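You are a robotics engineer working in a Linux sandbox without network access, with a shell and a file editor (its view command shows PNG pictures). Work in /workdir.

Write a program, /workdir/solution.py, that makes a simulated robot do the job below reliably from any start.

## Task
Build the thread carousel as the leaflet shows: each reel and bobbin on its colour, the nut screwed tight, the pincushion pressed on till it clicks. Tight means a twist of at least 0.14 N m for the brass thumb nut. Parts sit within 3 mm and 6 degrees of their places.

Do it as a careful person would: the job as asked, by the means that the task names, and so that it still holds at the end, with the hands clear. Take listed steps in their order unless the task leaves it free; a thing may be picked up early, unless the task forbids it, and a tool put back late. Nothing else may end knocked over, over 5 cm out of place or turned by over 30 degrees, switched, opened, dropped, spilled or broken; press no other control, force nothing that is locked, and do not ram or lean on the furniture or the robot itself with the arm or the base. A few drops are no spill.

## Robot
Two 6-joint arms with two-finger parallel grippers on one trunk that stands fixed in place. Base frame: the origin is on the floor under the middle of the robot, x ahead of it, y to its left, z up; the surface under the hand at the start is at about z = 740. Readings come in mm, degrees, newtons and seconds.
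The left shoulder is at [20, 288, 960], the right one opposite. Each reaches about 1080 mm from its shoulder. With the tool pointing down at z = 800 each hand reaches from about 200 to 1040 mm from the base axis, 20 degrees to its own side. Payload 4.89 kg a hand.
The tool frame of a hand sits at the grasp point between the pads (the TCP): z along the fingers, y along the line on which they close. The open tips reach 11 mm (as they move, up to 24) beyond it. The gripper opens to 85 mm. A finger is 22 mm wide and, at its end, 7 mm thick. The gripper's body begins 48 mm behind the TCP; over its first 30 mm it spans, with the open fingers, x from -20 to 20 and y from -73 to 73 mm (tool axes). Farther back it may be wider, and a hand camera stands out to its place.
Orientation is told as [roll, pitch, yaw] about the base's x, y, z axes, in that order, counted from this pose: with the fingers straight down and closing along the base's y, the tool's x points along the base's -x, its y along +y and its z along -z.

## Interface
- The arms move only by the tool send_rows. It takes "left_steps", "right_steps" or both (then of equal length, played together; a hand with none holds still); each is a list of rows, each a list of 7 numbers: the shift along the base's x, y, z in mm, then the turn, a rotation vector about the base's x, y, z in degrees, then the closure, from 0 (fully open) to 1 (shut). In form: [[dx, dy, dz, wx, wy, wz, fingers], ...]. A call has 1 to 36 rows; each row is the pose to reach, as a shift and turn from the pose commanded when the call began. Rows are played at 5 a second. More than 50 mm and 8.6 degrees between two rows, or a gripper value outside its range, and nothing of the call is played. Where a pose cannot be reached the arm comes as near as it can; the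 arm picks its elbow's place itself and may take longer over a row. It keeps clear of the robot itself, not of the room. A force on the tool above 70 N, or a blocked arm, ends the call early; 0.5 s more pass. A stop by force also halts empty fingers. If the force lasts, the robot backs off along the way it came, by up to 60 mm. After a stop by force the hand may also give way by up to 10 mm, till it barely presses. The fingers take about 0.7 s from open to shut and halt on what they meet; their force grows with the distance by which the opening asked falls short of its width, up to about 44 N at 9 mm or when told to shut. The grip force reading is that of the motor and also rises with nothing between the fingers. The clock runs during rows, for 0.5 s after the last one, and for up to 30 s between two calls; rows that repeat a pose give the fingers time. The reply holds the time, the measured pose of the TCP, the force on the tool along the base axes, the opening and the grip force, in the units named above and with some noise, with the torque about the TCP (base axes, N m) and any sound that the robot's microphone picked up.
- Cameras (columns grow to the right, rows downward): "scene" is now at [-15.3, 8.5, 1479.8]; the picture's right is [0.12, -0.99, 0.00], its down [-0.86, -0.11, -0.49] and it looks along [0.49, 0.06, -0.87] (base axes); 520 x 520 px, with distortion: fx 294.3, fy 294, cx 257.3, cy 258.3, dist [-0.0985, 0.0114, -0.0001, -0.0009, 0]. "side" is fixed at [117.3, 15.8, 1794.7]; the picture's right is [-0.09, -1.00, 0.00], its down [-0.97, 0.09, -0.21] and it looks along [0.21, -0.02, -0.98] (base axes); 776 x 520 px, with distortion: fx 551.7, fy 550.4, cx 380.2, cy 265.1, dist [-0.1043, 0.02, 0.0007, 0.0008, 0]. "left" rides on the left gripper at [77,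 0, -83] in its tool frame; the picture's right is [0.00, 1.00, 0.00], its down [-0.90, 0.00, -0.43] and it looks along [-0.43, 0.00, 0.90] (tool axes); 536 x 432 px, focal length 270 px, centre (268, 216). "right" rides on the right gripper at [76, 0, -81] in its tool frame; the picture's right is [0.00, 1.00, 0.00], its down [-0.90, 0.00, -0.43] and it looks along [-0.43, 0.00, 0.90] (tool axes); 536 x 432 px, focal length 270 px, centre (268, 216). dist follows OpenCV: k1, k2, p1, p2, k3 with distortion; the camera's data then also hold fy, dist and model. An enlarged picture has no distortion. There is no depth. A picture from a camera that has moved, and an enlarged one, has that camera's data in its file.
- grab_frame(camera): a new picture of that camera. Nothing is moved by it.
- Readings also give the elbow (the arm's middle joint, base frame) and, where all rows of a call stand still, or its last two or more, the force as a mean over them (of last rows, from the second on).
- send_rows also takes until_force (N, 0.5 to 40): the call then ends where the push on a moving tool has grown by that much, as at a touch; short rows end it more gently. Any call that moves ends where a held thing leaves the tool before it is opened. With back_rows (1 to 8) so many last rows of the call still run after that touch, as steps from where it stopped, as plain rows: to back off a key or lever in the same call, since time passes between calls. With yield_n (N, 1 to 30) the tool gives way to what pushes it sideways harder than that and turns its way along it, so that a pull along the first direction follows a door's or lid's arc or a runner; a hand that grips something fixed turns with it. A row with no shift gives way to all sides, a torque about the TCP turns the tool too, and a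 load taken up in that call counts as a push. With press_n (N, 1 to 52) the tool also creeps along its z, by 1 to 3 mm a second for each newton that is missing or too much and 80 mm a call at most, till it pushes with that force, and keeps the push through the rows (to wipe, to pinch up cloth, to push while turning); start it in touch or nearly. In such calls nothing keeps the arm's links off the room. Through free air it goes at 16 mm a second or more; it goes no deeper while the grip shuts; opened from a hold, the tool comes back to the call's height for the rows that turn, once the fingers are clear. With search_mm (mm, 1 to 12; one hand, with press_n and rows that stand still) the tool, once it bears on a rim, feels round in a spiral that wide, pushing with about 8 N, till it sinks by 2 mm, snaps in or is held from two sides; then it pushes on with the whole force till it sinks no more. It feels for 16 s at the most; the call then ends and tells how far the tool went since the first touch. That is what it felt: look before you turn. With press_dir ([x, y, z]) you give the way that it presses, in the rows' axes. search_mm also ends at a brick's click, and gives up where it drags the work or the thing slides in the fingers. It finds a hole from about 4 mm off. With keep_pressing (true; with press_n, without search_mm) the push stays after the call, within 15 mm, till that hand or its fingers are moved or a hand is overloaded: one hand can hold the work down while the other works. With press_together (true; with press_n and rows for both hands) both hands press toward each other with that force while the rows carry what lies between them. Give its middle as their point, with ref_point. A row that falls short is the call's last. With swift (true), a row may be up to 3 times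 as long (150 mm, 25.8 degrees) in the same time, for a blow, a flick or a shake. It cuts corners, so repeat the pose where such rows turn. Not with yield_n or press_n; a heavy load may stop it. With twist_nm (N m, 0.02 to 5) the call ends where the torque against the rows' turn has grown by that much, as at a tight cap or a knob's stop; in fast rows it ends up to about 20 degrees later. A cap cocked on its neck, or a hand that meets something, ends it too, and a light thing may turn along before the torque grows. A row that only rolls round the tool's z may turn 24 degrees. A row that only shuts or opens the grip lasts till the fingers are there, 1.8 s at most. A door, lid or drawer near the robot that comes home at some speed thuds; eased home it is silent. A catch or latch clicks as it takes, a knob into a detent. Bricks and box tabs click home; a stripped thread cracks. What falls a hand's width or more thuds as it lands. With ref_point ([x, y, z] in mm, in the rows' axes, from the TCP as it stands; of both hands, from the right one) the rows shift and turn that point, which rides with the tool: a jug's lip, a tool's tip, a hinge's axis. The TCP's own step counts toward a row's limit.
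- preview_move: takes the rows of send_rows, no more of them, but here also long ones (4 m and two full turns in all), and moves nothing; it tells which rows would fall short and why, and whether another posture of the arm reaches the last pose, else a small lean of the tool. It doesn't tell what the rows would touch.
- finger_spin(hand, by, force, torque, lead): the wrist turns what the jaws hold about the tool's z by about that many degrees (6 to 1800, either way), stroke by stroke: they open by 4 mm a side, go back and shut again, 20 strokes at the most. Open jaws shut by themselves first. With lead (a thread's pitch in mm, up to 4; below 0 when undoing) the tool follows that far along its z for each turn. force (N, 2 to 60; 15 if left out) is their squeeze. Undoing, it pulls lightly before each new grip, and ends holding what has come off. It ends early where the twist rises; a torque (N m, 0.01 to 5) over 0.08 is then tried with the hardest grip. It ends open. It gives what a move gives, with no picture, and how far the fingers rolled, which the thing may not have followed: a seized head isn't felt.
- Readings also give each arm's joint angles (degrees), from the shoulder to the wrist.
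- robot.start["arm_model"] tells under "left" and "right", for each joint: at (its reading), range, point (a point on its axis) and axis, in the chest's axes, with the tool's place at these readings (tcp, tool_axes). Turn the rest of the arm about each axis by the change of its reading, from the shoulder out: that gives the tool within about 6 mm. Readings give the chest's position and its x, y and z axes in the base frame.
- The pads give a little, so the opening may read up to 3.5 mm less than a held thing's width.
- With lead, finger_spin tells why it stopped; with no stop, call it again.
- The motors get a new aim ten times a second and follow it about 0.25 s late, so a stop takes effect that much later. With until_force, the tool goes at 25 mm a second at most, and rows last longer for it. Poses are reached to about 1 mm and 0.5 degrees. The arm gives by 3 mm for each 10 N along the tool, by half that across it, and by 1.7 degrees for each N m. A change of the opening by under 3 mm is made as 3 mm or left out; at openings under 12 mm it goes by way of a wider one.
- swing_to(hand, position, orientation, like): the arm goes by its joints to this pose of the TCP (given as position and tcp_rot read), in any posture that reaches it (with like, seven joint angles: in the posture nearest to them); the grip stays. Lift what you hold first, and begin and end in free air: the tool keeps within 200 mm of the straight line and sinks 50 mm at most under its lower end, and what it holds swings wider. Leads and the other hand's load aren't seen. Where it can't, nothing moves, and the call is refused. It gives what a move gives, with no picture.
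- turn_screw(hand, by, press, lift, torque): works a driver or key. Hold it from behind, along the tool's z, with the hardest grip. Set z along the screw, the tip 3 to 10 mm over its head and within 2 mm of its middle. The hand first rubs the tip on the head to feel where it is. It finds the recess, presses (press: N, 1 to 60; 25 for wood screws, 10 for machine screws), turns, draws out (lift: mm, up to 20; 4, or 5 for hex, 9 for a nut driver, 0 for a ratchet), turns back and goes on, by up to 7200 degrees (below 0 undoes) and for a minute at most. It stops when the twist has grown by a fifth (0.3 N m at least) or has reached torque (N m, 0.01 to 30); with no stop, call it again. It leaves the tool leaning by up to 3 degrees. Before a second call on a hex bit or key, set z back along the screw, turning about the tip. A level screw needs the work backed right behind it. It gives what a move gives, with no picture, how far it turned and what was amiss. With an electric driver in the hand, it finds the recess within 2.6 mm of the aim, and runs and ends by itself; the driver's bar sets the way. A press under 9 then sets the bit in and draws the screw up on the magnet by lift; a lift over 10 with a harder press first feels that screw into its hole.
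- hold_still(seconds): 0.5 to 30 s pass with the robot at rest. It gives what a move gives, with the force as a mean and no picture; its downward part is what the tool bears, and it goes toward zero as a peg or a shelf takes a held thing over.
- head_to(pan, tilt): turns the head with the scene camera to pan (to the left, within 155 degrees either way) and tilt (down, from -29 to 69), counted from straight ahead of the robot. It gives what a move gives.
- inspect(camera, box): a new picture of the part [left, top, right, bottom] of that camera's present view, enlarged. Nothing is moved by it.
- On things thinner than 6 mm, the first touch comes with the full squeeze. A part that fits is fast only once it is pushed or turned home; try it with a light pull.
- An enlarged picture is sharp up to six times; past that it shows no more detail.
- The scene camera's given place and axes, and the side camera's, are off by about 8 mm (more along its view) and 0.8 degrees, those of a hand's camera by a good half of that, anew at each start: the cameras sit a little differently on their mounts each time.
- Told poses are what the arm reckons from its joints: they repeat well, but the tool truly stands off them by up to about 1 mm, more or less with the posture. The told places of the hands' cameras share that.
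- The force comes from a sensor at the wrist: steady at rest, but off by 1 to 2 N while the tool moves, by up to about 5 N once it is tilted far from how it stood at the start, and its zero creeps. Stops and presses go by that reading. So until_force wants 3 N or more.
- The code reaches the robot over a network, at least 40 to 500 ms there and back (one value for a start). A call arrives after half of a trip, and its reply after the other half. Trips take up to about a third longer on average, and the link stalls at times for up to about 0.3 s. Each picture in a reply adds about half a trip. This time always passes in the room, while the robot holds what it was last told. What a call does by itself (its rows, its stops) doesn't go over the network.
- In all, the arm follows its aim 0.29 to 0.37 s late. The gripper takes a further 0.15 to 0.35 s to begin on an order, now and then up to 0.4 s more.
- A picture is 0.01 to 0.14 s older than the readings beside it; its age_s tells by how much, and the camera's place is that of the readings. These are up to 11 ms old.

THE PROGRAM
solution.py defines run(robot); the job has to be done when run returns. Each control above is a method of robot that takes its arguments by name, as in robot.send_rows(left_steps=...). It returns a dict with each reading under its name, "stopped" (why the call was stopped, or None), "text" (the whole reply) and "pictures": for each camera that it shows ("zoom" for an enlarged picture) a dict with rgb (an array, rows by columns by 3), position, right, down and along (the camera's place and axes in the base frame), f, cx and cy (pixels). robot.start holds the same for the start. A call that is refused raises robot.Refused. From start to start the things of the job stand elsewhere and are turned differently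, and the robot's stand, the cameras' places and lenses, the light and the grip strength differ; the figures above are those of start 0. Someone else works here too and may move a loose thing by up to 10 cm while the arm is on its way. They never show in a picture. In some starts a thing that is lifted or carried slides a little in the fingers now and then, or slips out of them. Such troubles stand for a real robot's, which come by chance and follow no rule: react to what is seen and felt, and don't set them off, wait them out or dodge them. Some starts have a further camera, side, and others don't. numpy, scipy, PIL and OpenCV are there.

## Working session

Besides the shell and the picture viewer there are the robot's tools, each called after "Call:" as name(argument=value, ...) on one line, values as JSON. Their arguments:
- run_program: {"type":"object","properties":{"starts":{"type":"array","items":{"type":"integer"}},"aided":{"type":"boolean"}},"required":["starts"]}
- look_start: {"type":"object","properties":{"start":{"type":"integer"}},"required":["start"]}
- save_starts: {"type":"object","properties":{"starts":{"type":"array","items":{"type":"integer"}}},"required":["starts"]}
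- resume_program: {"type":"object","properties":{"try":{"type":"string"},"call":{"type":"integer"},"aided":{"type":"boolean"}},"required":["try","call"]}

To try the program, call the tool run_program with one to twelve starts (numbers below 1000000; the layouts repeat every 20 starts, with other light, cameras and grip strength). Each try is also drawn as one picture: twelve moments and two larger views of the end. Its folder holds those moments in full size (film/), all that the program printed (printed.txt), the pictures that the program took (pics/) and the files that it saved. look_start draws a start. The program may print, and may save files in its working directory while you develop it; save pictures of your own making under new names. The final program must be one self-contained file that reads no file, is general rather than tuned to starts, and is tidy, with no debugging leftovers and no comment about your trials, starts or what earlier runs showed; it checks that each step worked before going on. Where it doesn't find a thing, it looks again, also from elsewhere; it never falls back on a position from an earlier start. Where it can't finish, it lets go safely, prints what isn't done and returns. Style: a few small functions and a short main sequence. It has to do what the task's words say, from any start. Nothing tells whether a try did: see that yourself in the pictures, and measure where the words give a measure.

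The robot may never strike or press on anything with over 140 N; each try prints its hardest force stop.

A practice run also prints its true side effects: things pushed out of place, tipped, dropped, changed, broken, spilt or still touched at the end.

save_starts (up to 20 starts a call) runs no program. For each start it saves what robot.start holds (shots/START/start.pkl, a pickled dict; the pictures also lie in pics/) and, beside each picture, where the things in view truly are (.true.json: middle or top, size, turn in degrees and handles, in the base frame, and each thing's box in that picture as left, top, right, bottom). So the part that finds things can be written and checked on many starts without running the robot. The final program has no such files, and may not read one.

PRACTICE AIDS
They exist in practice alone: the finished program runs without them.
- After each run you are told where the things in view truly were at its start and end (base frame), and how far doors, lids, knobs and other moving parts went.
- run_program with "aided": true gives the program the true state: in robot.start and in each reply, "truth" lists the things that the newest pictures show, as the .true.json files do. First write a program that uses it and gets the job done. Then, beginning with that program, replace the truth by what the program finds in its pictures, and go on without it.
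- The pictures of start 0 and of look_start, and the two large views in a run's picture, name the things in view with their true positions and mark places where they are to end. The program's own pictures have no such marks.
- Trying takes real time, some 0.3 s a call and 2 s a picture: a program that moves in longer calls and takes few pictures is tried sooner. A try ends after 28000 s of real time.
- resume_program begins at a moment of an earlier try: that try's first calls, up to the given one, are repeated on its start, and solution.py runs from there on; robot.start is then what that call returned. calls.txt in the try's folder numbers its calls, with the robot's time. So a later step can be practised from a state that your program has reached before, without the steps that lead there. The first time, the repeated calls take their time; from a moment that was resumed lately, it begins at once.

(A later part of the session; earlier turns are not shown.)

```bash
cd /workdir && awk '/STEP the small turntable/,0' runs/016_start1/log.txt | cut -c1-260 | head -60
```

```text
 476.7 STEP the small turntable
 476.7    choose 31 0.0 32.5 166.62 Pose(at=array([402.04,  57.7 , 969.07]), yaw=np.float64(10.0), tilt=np.float64(0.0))
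 476.7    choose 31 0.0 31.32 142.82 Pose(at=array([406.  ,  58.4 , 971.38]), yaw=np.float64(10.0), tilt=np.float64(19.999999999999996))
 476.7    choose 29 0.0 31.32 166.98 Pose(at=array([398.07,  57.  , 971.38]), yaw=np.float64(10.0), tilt=np.float64(-19.999999999999996))
 476.7    choose 64 0.0 8.1 112.53 Pose(at=array([324.59, 410.92, 780.71]), yaw=np.float64(10.0), tilt=0)
 476.7   FETCH left True
 476.7    choose 64 0.0 99.0 96.17 Pose(at=array([404.06, 427.29, 980.  ]), yaw=np.float64(10.0), tilt=0)
 481.0   move left [404.06 427.29 980.  ] 10.0 0 err [-0.26  0.21 -0.1 ] [-0.1  0.3  0.2] F [ 0.2 -0.5 -0.5] w 29.6 
 481.0    pic 283
 481.0    spot 10.9 [(0.75, array([-0.38,  0.07,  0.  ])), (0.25, array([0.82, 6.71, 0.  ]))]
 481.0    fit [324.14 410.94 770.71] [-0.45  0.01  0.07] 0.87
 481.0    choose 31 0.0 32.5 166.62 Pose(at=array([402.04,  57.7 , 969.07]), yaw=np.float64(10.0), tilt=np.float64(0.0))
 481.0    choose 31 0.0 31.32 142.82 Pose(at=array([406.  ,  58.4 , 971.38]), yaw=np.float64(10.0), tilt=np.float64(19.999999999999996))
 481.0    choose 29 0.0 31.32 166.98 Pose(at=array([398.07,  57.  , 971.38]), yaw=np.float64(10.0), tilt=np.float64(-19.999999999999996))
 481.0    choose 64 0.0 8.1 112.52 Pose(at=array([324.14, 410.94, 780.78]), yaw=np.float64(10.0), tilt=0)
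 484.9   move left [324.14 410.94 816.78] 10.0 0 err [-0.84 -0.74  0.02] [-0.1  0.   0.2] F [-0.4  0.3  0.4] w 29.6 
 484.9    pic 285
 484.9    spot 10.9 [(0.55, array([ 0.44, -0.13,  0.  ])), (0.13, array([-5.6 ,  0.27,  0.  ]))]
 484.9    fit [324.34 410.77 771.45] [ 0.2  -0.17  0.75] 0.74
 487.2   move left [324.34 410.77 798.52] 10.0 0 err [ 0.76  0.03 -0.02] [-0.1  0.   0.2] F [0.1 0.2 0.3] w 29.6 
 488.5 TEXT 287 send_rows ["left hand out of reach, approached as far as the arm can: row 2 (row 2: the arm would meet the robot's body; short by 4.0 mm and 0.0 degrees)"]
 488.5   move left [324.34 410.77 781.52] 10.0 0 err [ 0.56 -0.07 16.18] [-0.1  0.   0.2] F [-0.1  0.2  0.3] w 29.6 
 491.7 TROUBLE the small turntable the fingers did not close on it
 493.7   move left [324.9 410.7 980. ] 10.2 0.0 err [-0.1  0.5 -0.4] [-0.1 -0.1  0. ] F [-0.1 -0.5 -0.1] w 29.6 
 493.7    choose 63 0.0 66.17 160.51 Pose(at=array([481.51,  74.06, 980.  ]), yaw=np.float64(10.0), tilt=0)
 496.9   move left [481.51  74.06 980.  ] 10.0 0 err [-0.41 -0.06 -0.9 ] [ 0.4  0.  -0.3] F [-0.6  0.4 -0.1] w 29.6 
 496.9    pic 292
 496.9    carousel [array([401.49,  57.65, 776.  ])]
 499.9   move left [365.63 336.35 990.8 ] 0 13.5 err [-0.43  0.05 -0.2 ] [ 0.2 -0.1  0. ] F [-0.2 -0.1  0.3] w 85.1 
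 499.9    pic 294
 503.5   move left [369.06 215.99 990.  ] 75 -12.5 err [ 0.14  0.01 -0.1 ] [-0.1  0.  -0.2] F [-0.2  1.  -0.1] w 85.1 
 503.5    pic 296
 507.1   move left [419.23 336.35 980.  ] 0 0 err [-0.33  0.35 -0.5 ] [0. 0. 0.] F [-0.3  0.  -0.2] w 85.1 
 507.1    pic 298
 510.7   move left [373.94 452.96 990.  ] -75 -12.5 err [-0.14 -0.26  0.3 ] [ 0.4 -0.2 -0.2] F [-0.1 -1.4 -0.5] w 85.1 
 510.7    pic 300
 510.7    part small turntable None [324.91 410.98 770.97] 0 0 95.5 [2.4  0.32]
 510.7    part collar None [438.68 251.74 756.78] 32 0.05 0.0 [ 2.41  4.   66.43]
 510.7    choose 31 0.06 32.5 134.26 Pose(at=array([401.49,  57.65, 969.07]), yaw=np.float64(-80.0), tilt=np.float64(0.0))
 510.7    choose 31 0.06 31.3 130.28 Pose(at=array([402.19,  53.69, 971.38]), yaw=np.float64(-80.0), tilt=np.float64(19.999999999999996))
 510.7    choose 29 0.06 31.38 137.67 Pose(at=array([400.79,  61.62, 971.38]), yaw=np.float64(-80.0), tilt=np.float64(-19.999999999999996))
 510.7    choose 64 0.06 6.88 87.92 Pose(at=array([324.91, 410.98, 781.05]), yaw=np.float64(-80.0), tilt=0)
 510.7   FETCH left True
 510.7    choose 64 0.06 99.0 167.39 Pose(at=array([341.27, 331.5 , 980.  ]), yaw=np.float64(-80.0), tilt=0)
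 516.4   move left [341.27 331.5  980.  ] -80.0 0 err [-0.47  0.1  -0.1 ] [-0.1  0.2  0. ] F [-0.2  0.4  0.2] w 29.6 
 516.4    pic 302
 516.4    spot 10.9 [(0.74, array([-0.31, -0.12,  0.  ])), (0.29, array([ 2.36, -0.01,  0.  ]))]
 516.4    fit [324.66 410.78 771.14] [-0.25 -0.19  0.17] 0.94
 516.4    choose 31 0.0 32.5 134.26 Pose(at=array([401.49,  57.65, 969.07]), yaw=np.float64(-80.0), tilt=np.float64(0.0))
 516.4    choose 31 0.0 31.3 130.28 Pose(at=array([402.19,  53.69, 971.38]), yaw=np.float64(-80.0), tilt=np.float64(19.999999999999996))
 516.4    choose 29 0.0 31.38 137.67 Pose(at=array([400.79,  61.62, 971.38]), yaw=np.float64(-80.0), tilt=np.float64(-19.999999999999996))
 516.4    choose 64 0.0 6.88 88.11 Pose(at=array([324.66, 410.78, 781.22]), yaw=np.float64(-80.0), tilt=0)
 520.1   move left [324.66 410.78 817.22] -80.0 0 err [-0.16 -0.28 -0.42] [-0.1  0.1 -0.1] F [-0.5  0.3  0.5] w 29.6 
 520.1    pic 304
 520.1    spot 10.9 [(0.6, array([-0.16, -0.28,  0.  ])), (0.18, array([-0.66,  5.72,  0.  ]))]
 520.1    fit [324.48 410.51 771.19] [-0.18 -0.27  0.04] 0.76
 522.4   move left [324.48 410.51 798.26] -80.0 0 err [0.22 0.19 0.24] [-0.1  0.1 -0.1] F [-0.6  0.2  0.7] w 29.6 
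 523.7 TEXT 306 send_rows ["left hand out of reach, approached as far as the arm can: row 2 (row 2: the arm would meet the robot's body; short by 5.0 mm and 0.0 degrees)"]
 523.7   move left [324.48 410.51 781.26] -80.0 0 err [ 0.22  0.19 17.34] [-0.1  0.1 -0.1] F [-0.5 -0.1  0.7] w 29.6 
 526.7 TROUBLE the small turntable the fingers did not close on it
```

```bash
cd /workdir && awk '/STEP the yellow reel/,/STEP the green reel/' runs/016_start5/log.txt | cut -c1-200 | grep -v choose | head -50; awk '/STEP the small turntable/,/STEP the orange bobbin/' runs/016_start5/log.txt | cut -c1-200 | grep -v "choose\|move"
```

```text
 205.5 STEP the yellow reel
 205.5   FETCH right True
 209.0   move right [ 757.52 -233.08  980.  ] -70.0 0 err [ 0.58 -0.62 -0.2 ] [0. 0. 0.] F [-0.3  0.1 -0.5] w 38.4 
 209.0    pic 126
 209.0    spot 15 [(0.77, array([ 0.18, -0.13,  0.  ])), (0.23, array([ 8.12, -1.25,  0.  ]))]
 209.0    fit [ 736.24 -169.13  783.08] [ 0.18 -0.18  0.06] 0.98
 211.9   move right [ 736.24 -169.13  828.64] -80.0 0 err [ 0.16  0.03 -0.14] [ 0.  -0.1  0.2] F [-0.4  0.4  0. ] w 38.4 
 211.9    pic 128
 211.9    spot 15 []
 211.9 TROUBLE the yellow reel it is no longer where it was
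 213.8   move right [ 736.27 -169.12  980.02] -79.96 -0.02 err [0.23 0.02 0.18] [ 0.1  -0.08  0.16] F [ 0.   0.6 -0.2] w 38.4 
 217.0   move right [ 430.   -268.89 1060.  ] 0 0 err [-0.4  -0.01 -0.5 ] [-0.1  0.   0.1] F [ 0.2  0.1 -0.2] w 38.4 
 220.7   move left [748.76 132.15 980.  ] 0.0 0 err [-0.26 -0.55 -0.8 ] [0.1 0.  0.2] F [ 0.  -0.1  0.1] w 33.2 
 220.7    pic 132
 220.7    carousel [array([667.26, 130.89, 776.  ])]
 224.5   move left [ 430.    531.11 1060.  ] 0 0 err [-0.7  -0.51 -0.2 ] [ 0.  -0.1  0.2] F [ 0.8 -0.4 -0.4] w 33.2 
 226.6   move right [ 621.   -145.95 1001.21] 0 13.5 err [-0.2   0.25 -0.71] [-0.1 -0.1  0.1] F [-0.6  0.3 -0.8] w 84.8 
 226.6    pic 135
 229.9   move right [ 634.27 -278.7   990.  ] 75 -12.5 err [ 0.03 -0.6   0.1 ] [0.  0.3 0. ] F [-0.2  0.7  0. ] w 84.8 
 229.9    pic 137
 233.1   move right [ 670.78 -145.95  987.63] 0 0 err [-0.48 -0.05 -0.03] [-0.2 -0.1  0.2] F [-0.6 -0.2 -0.6] w 84.8 
 233.1    pic 139
 236.4   move right [630.3  -10.15 990.  ] -75 -12.5 err [-0.3  -0.35 -0.4 ] [ 0.3  0.  -0.1] F [ 0.  -0.4 -0.3] w 84.8 
 236.4    pic 141
 236.4    part pincushion None [ 640.52 -217.58  772.7 ] 1 0.58 0.0 [  2.77   4.   163.12]
 236.4    part reel purple [ 672.09 -168.96  782.57] -69 0.33 0.0 [  2.76   4.   110.23]
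 236.4    part bobbin blue [ 538.04 -291.19  751.43] -142 0.47 0.0 [  2.67   4.   141.19]
 236.4    part reel green [731.03 -32.96 782.59] 119 0.41 0.0 [  2.65   4.   139.79]
 236.4    part bobbin green [545.21 -96.08 756.4 ] 124 0.48 0.0 [  2.58   4.   189.94]
 236.4    part bobbin yellow [605.12 -90.06 756.51] 48 0.65 0.0 [  2.56   4.   212.64]
 236.4    part bobbin orange [ 544.25 -168.94  756.57] 24 0.6 0.0 [  2.53   4.   218.55]
 236.4    part reel blue [ 828.66 -169.7   777.74] -140 0.46 0.0 [  2.46   4.   144.56]
 236.4    part reel yellow [747.28 -93.04 782.76] 48 0.64 0.0 [  2.43   4.   212.16]
 236.4    part bobbin red [ 565.23 -235.09  756.37] 0 0.57 0.0 [  2.42   4.   211.99]
 236.4    part nut None [ 500.03 -129.18  758.65] 41 0.58 0.0 [  1.88   3.   183.25]
 236.4    part bobbin purple [ 494.22 -175.05  756.46] -74 0.37 0.0 [  1.69   3.   163.86]
 236.4   FETCH right True
 241.6   move right [ 757.27 -159.92  980.  ] -80.0 0 err [ 0.13 -0.38 -0.2 ] [-0.1  0.  -0.1] F [-0.4  0.6 -0.6] w 38.0 
 241.6    pic 143
 241.6    spot 15 [(0.79, array([0.12, 0.03, 0.  ])), (0.22, array([ 8.02, -1.19,  0.  ]))]
 241.6    fit [747.46 -93.01 782.84] [0.18 0.03 0.08] 0.96
 244.7   move right [747.46 -93.01 828.4 ] -80.0 0 err [-0.16  0.41  0.5 ] [-0.1 -0.1 -0.1] F [-0.5 -0.2 -0.5] w 38.0 
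 244.7    pic 145
 244.7    spot 15 [(0.77, array([-0.  , -0.35,  0.  ])), (0.12, array([0.65, 3.89, 0.  ]))]
 244.7    fit [747.41 -92.84 783.73] [-0.05  0.16  0.89] 0.89
 246.6   move right [747.41 -92.84 810.29] -80.0 0 err [-0.31  0.14 -0.09] [-0.1 -0.1 -0.1] F [-0.1 -0.1 -0.3] w 38.0 
 249.2   move right [747.41 -92.84 790.29] -80.0 0 err [-0.01  0.04  0.01] [-0.1 -0.1 -0.1] F [-0.2  0.  -0.2] w 38.0 
 252.3   move right [747.41 -92.83 802.29] -80.04 -0.04 err [ 0.39 -0.07 -0.39] [-0.1  -0.06 -0.06] F [-0.2 -0.1 -0.7] w 29.6 
 254.2   move right [747.49 -92.84 980.04] -80.05 -0.05 err [0.11 0.14 0.36] [-0.1  -0.05 -0.05] F [-0.4  0.  -0.6] w 29.6 
 254.2    pic 151
 454.8 STEP the small turntable
 454.8   FETCH left True
 458.4    pic 288
 458.4    spot 10.9 [(0.74, array([-0.05, -0.2 ,  0.  ])), (0.26, array([3.43, 5.5 , 0.  ]))]
 458.4    fit [556.01 420.24 770.92] [-0.07 -0.22  0.1 ] 0.98
 461.8    pic 290
 461.8    spot 10.9 [(0.56, array([0.01, 0.15, 0.  ])), (0.12, array([3.6 , 4.47, 0.  ]))]
 461.8    fit [555.89 420.4  771.43] [-0.11  0.17  0.51] 0.71
 470.9    pic 296
 474.9    pic 298
 474.9    tip [(0.6, array([0.42, 0.09, 0.  ])), (0.31, array([-8.33, -3.54,  0.  ]))]
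 476.6    pic 300
 476.6    tip [(0.69, array([0.19, 0.19, 0.  ])), (0.29, array([-7.85,  3.33,  0.  ]))]
 476.6    tip fit [667.17 130.59 912.97] [ 0.34 -0.05 -0.03] 0.79
 479.6    pic 303
 488.9    seated 0 0.64
 493.2    pic 311
 493.2    spot 10.9 [(0.34, array([-0.24,  0.25,  0.  ])), (0.11, array([3.61, 1.9 , 0.  ]))]
 493.2    fit [666.64 130.97 872.9 ] [-0.52  0.37  0.9 ] 0.48
 493.2 SAVE 311
 493.2 STEP the red bobbin
 493.2   FETCH right True
 499.8    pic 314
 499.8    spot 10.25 [(0.73, array([0.18, 0.08, 0.  ])), (0.14, array([-7.1 , -1.64,  0.  ]))]
 499.8    fit [ 565.46 -235.03  756.39] [0.23 0.06 0.02] 1.0
 504.8    pic 316
 504.8    spot 10.25 [(0.69, array([ 0.07, -0.29,  0.  ])), (0.13, array([-1.61,  4.68,  0.  ]))]
 504.8    fit [ 565.49 -235.01  756.93] [0.03 0.01 0.54] 0.84
 514.0    pic 322
 517.5    pic 324
 517.5    wheel 97.5 (np.float64(158.0), np.float64(0.22109058804249818))
 517.5    spot 13.1 [(0.71, array([0.3 , 0.15, 0.  ])), (0.15, array([-7.51,  2.49,  0.  ]))]
 517.5    fit [631.09 145.36 853.46] [ 0.36  0.04 -0.04] 0.97
 517.5 TROUBLE the red bobbin its peg is no longer where it was
 545.4    pic 334
 545.4    carousel [array([667.33, 130.71, 853.5 ]), array([701.21, 151.66, 853.5 ])]
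 545.4   FETCH right True
 551.9    pic 337
 551.9    spot 10.25 [(0.73, array([ 0.15, -0.57,  0.  ])), (0.2, array([ 4.97, -6.21,  0.  ]))]
 551.9    fit [ 588.23 -304.2   751.91] [ 0.14 -0.65  0.02] 1.0
 556.8    pic 339
 556.8    spot 10.25 [(0.73, array([-0.07,  0.17,  0.  ])), (0.12, array([ 1.66, -4.4 ,  0.  ]))]
 556.8    fit [ 588.15 -303.92  752.12] [-0.08  0.28  0.2 ] 0.95
 565.8    pic 345
 569.7    pic 347
 569.7    wheel 97.5 (np.float64(157.5), np.float64(0.2181562489118014))
 569.7    spot 13.1 [(0.75, array([ 0.35, -0.49,  0.  ])), (0.18, array([-7.41,  1.1 ,  0.  ]))]
 569.7    fit [631.2  145.2  853.45] [ 0.19 -0.55 -0.05] 0.97
 569.7 TROUBLE the red bobbin its peg is no longer where it was
 597.4    pic 357
 597.4    carousel [array([667.42, 130.71, 853.5 ])]
 597.4   FETCH right True
 603.8    pic 360
 603.8    spot 10.25 [(0.73, array([-0.51, -0.57,  0.  ])), (0.19, array([1.13, 6.72, 0.  ]))]
 603.8    fit [ 587.92 -304.64  752.34] [-0.61 -0.58  0.02] 1.0
 608.6    pic 362
 608.6    spot 10.25 [(0.73, array([0.17, 0.7 , 0.  ])), (0.11, array([ 1.8 , -3.91,  0.  ]))]
 608.6    fit [ 588.15 -304.1   752.03] [ 0.24  0.54 -0.31] 0.97
 617.7    pic 368
 621.7    pic 370
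 621.7    wheel 97.5 (np.float64(156.5), np.float64(0.21391365331555995))
 621.7    spot 13.1 [(0.75, array([-0.12, -0.9 ,  0.  ])), (0.19, array([-8.  ,  0.46,  0.  ]))]
 621.7    fit [631.31 145.42 853.45] [-0.07 -0.97 -0.05] 0.97
 621.7 TROUBLE the red bobbin its peg is no longer where it was
 649.5    pic 380
 649.5    carousel [array([667.33, 130.8 , 853.5 ])]
 649.5   FETCH right True
 655.9    pic 383
 655.9    spot 10.25 [(0.79, array([-0.35,  0.79,  0.  ])), (0.17, array([ 3.83, -5.51,  0.  ]))]
 655.9    fit [ 588.25 -303.32  750.44] [-0.29  0.72  0.02] 0.98
 660.9    pic 385
 660.9    spot 10.25 [(0.66, array([ 0.13, -0.22,  0.  ])), (0.13, array([-1.89,  4.87,  0.  ]))]
 660.9    fit [ 588.13 -302.62  752.16] [-0.12  0.7   1.71] 0.93
 669.8    pic 391
 673.7    pic 393
 673.7    wheel 97.5 (np.float64(157.0), np.float64(0.22074366105716783))
 673.7    spot 13.1 [(0.73, array([-0.05, -0.76,  0.  ])), (0.17, array([-7.91,  1.03,  0.  ]))]
 673.7    fit [630.98 145.52 853.44] [-0.17 -0.64 -0.06] 0.95
 673.7 TROUBLE the red bobbin its peg is no longer where it was
 701.9    pic 403
 701.9    carousel [array([667.51, 130.74, 853.5 ])]
 701.9   FETCH right True
 708.4    pic 406
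 708.4    spot 10.25 [(0.75, array([ 0.19, -0.31,  0.  ])), (0.19, array([ 3.18, -7.07,  0.  ]))]
 708.4    fit [ 588.5  -304.12  752.09] [ 0.19 -0.24  0.03] 1.0
 713.3    pic 408
 713.3    spot 10.25 [(0.73, array([-0.16,  0.1 ,  0.  ])), (0.12, array([-1.64,  5.19,  0.  ]))]
 713.3    fit [ 588.32 -303.9   752.34] [-0.18  0.22  0.26] 0.95
 722.4    pic 414
 726.3    pic 416
 726.3    wheel 97.5 (np.float64(97.5), np.float64(0.2097498667306718))
 726.3    spot 13.1 [(0.7, array([-0.2 , -0.89,  0.  ])), (0.17, array([9.33, 2.1 , 0.  ]))]
 726.3    fit [662.08 168.65 853.47] [-0.3  -1.06 -0.03] 0.72
 727.9    pic 418
 727.9    spot 13.1 [(0.79, array([0.37, 0.5 , 0.  ])), (0.18, array([-1.46, -4.33,  0.  ]))]
 727.9    fit [662.62 168.58 852.17] [ 0.54 -0.06 -1.29] 0.99
 729.2    pic 420
 736.7    seated 0 -1.53
 741.0    pic 428
 741.0    spot 10.25 [(0.69, array([-0.36,  0.17,  0.  ])), (0.14, array([0.55, 4.25, 0.  ]))]
 741.0    fit [662.17 169.88 865.51] [-0.31  0.16  0.01] 0.94
 741.0 SAVE 428
 741.0 STEP the orange bobbin
```

```bash
cd /workdir && grep -l preview dev/*.py; grep -h "finger_spin'" runs/01[34]*/solution.py; cat dev/vm.py; grep -c MISSED runs/016*/log.txt; grep -h "seated" runs/016*/log.txt | awk '{printf "%s/%s ", $3,$4}'; echo; grep -h " hold " runs/016*/log.txt | cut -c1-170 | awk '{ if (NR%4==0) print }'
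```

```text
dev/e3.py
        hand.call('finger_spin', hand=hand.side, by=720, lead=1.25, torque=.2)
        hand.call('finger_spin', hand=hand.side, by=1800, lead=1.25, torque=.08)
"""vm.py RUN cols width lo-hi ..."""
import sys,glob,os; from mont import mont
run=glob.glob('/workdir/runs/'+sys.argv[1])[0]; fs=[]
for a in sys.argv[4:]:
    lo,hi=(a.split('-')+[a])[:2]
    fs+=[f for f in sorted(glob.glob(run+'/v/*.png')) if int(lo)<=int(os.path.basename(f)[:-4])<=int(hi)]
w=int(sys.argv[3]); mont(fs,'/tmp/a.png',int(sys.argv[2]),w,w*432//536); print(len(fs))
runs/016_start1/log.txt:2
runs/016_start10/log.txt:0
runs/016_start5/log.txt:1
runs/016_start8/log.txt:2
0/-0.01 0/-0.54 0/0.35 0/0.55 0/0.51 0/1.09 0/1.07 0/0.89 20/20.34 8/8.11 0/-1.34 0/-2.31 0/-0.6 0/-0.34 0/-0.18 0/-1.41 0/-1.3 0/0.2 0/-0.44 0/-0.48 0/-0.57 0/-0.55 0/0.02 0/0.12 0/0.02 20/19.55 8/7.64 0/0.64 0/-1.53 0/-1.83 0/-2.07 0/-1.88 0/-2.32 0/-2.65 0/-0.31 0/0.73 0/1.13 0/2.55 0/-0.66 0/-1.0 0/-0.84 0/-1.04 0/-0.48 0/-0.4 0/-0.56 22/21.78 8/7.78 0/0.42 0/-2.24 0/-0.96 0/-3.1 0/-0.54 0/-2.63 0/-2.3 0/0.13 0/0.52 0/1.12 
 122.8    hold large turntable 0.35 [ 1.57 -0.02 11.36] moved [-1.1   0.04 -0.92] [1.1  1.16 1.49] [2.12 1.12] 0.61
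 188.6    hold reel 0.69 [-0.47 -0.08  9.83] moved [-0.01 -0.01  0.02] [-0.   -0.07  0.  ] [-0.09 -0.46] 0.89
 265.2    hold reel 0.7 [ 0.39 -0.06  6.59] moved [-0.04  0.01  0.08] [-0.02 -0.01  0.  ] [-0.34 -0.73] 0.97
 341.0    hold reel 0.69 [ 0.38 -0.04  6.22] moved [-0.03  0.    0.04] [ 0.05  0.08 -0.  ] [0.45 0.01] 0.96
 422.4    hold spacer 0.7 [-0.47  0.05 12.87] moved [-0.21  0.01  0.33] [-0.09 -0.    0.  ] [ 0.12 -0.23] 0.93
  78.5    hold ring 0.71 [-5.39 -0.04 18.31] moved [ 0.03  0.01 -0.03] [0.05 0.07 0.07] [-0.06  0.38] 0.95
 179.9    hold reel 0.71 [ 0.01 -0.03  6.6 ] moved [ 0.03  0.01 -0.02] [-0.    0.03 -0.  ] [-0.26 -0.  ] 0.95
 258.4    hold reel 0.73 [ 0.56 -0.   10.09] moved [ 0.04  0.03 -0.07] [-0.33 -0.21 -0.12] [-0.69  0.04] 0.96
 388.3    hold reel 0.61 [0.27 0.07 6.53] moved [-0.14  0.29 -0.34] [-0.56  0.46  0.  ] [0.56 0.46] 0.93
  61.5    hold ring 0.64 [-5.17  0.02 18.15] moved [0.1  0.41 0.04] [0.26 0.35 0.33] [0.32 0.41] 0.95
 153.1    hold reel 0.65 [ 0.53 -0.03  6.88] moved [ 0.31 -0.05  0.03] [-0.29 -0.03  0.  ] [ 0.2 -0.2] 0.96
 254.2    hold reel 0.65 [-0.07  0.01  6.92] moved [-0.03 -0.01  0.35] [-0.2   0.04  0.  ] [ 0.07 -0.19] 0.96
 322.8    hold reel 0.72 [0.2  0.07 9.91] moved [-0.27  0.01  0.03] [-0.19  0.19 -0.07] [-0.19  0.2 ] 0.9
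 398.1    hold spacer 0.6 [-0.54  0.02 12.96] moved [-0.87  0.28  0.92] [-0.06 -0.01  0.  ] [ 0.06 -0.01] 0.97
 470.9    hold small turntable 0.55 [0.48 0.06 9.78] moved [ 0.17 -0.46 -0.09] [0.63 0.29 0.  ] [-0.63  0.29] 0.63
 617.7    hold bobbin 0.63 [-5.76 -0.09 16.33] moved [-1.56 -0.13  1.87] [ 1.46 -0.83  0.02] [-0.77  1.17] 0.85
 757.4    hold bobbin 0.64 [-0.17 -0.01 14.21] moved [-0.02  0.39  0.2 ] [-0.28  0.45 -0.  ] [ 0.08 -0.05] 0.92
 824.8    hold bobbin 0.65 [-1.41 -0.15 15.71] moved [-1.01 -0.47  1.27] [ 1.72 -0.28  0.02] [-0.63 -1.62] 0.94
 893.2    hold bobbin 0.63 [-5.19 -0.03 22.15] moved [-1.4  -0.25  1.49] [ 1.64 -0.18  0.02] [-0.66 -1.52] 0.95
 975.9    hold nut 0.45 [ 4.61  0.05 12.61] moved [ 0.21 -0.07 -0.28] [0.45 0.34 0.  ] [-0.45  0.44] 0.69
1235.7    hold pincushion 0.59 [-0.86 -0.04  5.73] moved [ 0.01 -0.1   0.05] [-0.09  0.18 -0.  ] [0.73 0.35] 0.7
 127.3    hold large turntable 0.55 [ 2.27 -0.03 12.06] moved [-0.15  0.06  0.12] [-0.04  0.09 -0.05] [0.06 0.18] 0.7
 208.8    hold reel 0.69 [0.09 0.1  6.54] moved [ 0.    0.   -0.03] [ 0.05  0.01 -0.  ] [0.57 0.16] 0.95
 277.0    hold reel 0.69 [ 0.07 -0.01  6.18] moved [ 0.07 -0.   -0.08] [-0.06 -0.03  0.  ] [-0.12  0.  ] 0.97
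 347.7    hold reel 0.68 [-0.35  0.02  6.56] moved [-0.02 -0.    0.02] [-0.04  0.09  0.  ] [-0.02 -0.  ] 0.95
 424.8    hold ring 0.44 [-0.28 -0.02 15.82] moved [-0.2  -0.02  0.35] [-0.27 -0.25 -0.  ] [-0.15 -0.33] 0.85
 499.4    hold bobbin 0.65 [-2.03  0.03 16.08] moved [-1.13  0.04  1.39] [1.99 0.37 0.04] [-2.04  0.11] 0.98
 570.1    hold bobbin 0.64 [-1.53  0.06 16.26] moved [-1.5   0.1   1.85] [2.21 1.21 0.05] [-0.78  2.17] 0.88
 637.7    hold bobbin 0.65 [-0.93  0.02 15.71] moved [-0.96  0.04  1.2 ] [2.48 0.15 0.04] [-0.58 -2.45] 0.86
 712.5    hold collar 0.71 [ 1.86 -0.03 17.87] moved [ 0.08  0.01 -0.07] [-0.06 -0.12  0.02] [ 0.02 -0.29] 0.96
1002.1    hold pincushion 0.45 [0.17 0.11 5.38] moved [-0.56  0.24  1.65] [0.54 1.09 0.02] [0.12 0.76] 0.62
```

```bash
cd /workdir/dev && python3 vm.py 016_start5 3 500 311 324 416 418 420 428
```

```text
6
```

View /tmp/a.png

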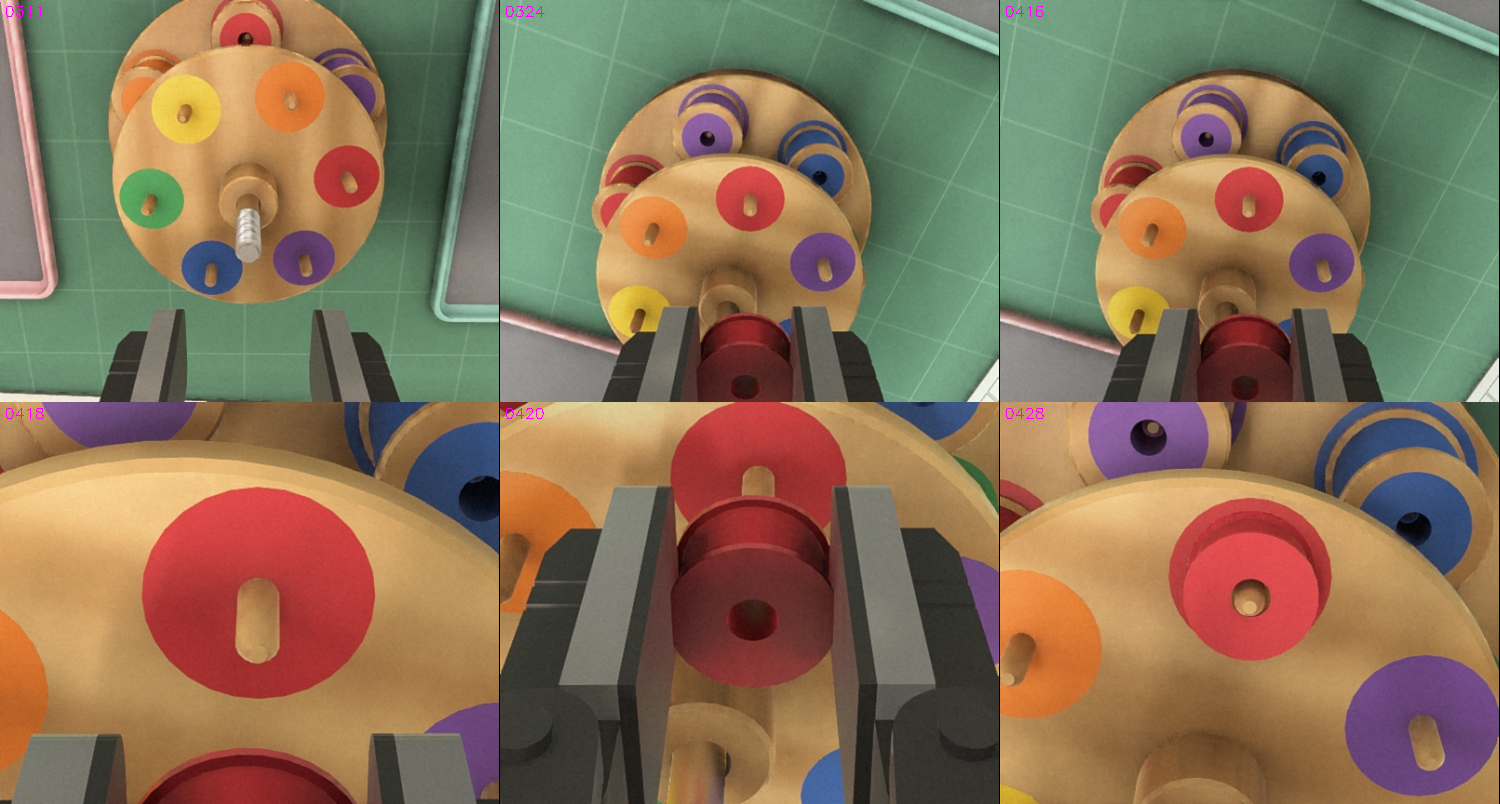

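```bash
cd /workdir && grep -n -B2 -A6 preview dev/e3.py | head -50; cat > solution.py <<'E'
def run(robot):
    for w in (.7, 1):
        r = robot.send_rows(left_steps=[[0,0,0,0,0,0,w]]*8, right_steps=[[0,0,0,0,0,0,w]]*8)
        print(r['left_grip_force'], r['right_grip_force'], r['left_grip_width'], end=' | ')
E
grep -n "grip_force" runs/013_start0/printed.txt | head -3 | cut -c1-200
```

```text
37-    L.go([450,450,1100],rot())
38-    Rr.go([390,-268,900],rot(0,0,90)); Rr.go([390,-268,780]); Rr.go([390,-268,765],step=1.5,until_force=3); st(Rr,'down'); Rr.go(g=.3,hold=0); Rr.go([390,-268,950])
39:    P(robot.preview_move(right_steps=[[700,0,0,0,0,0,0]])['text']); P(robot.preview_move(right_steps=[[10,0,0,0,0,0,0]]))
8:left_grip_force: 0.1
17:right_grip_force: 0.0
25:stopped: the twist at the wrist rose to the torque asked for {'stopped': 'the twist at the wrist rose to the torque asked for', 'time': 989.7, 'left_position': [429.5, 540.3, 1059.8], 'left_tcp_rot
```

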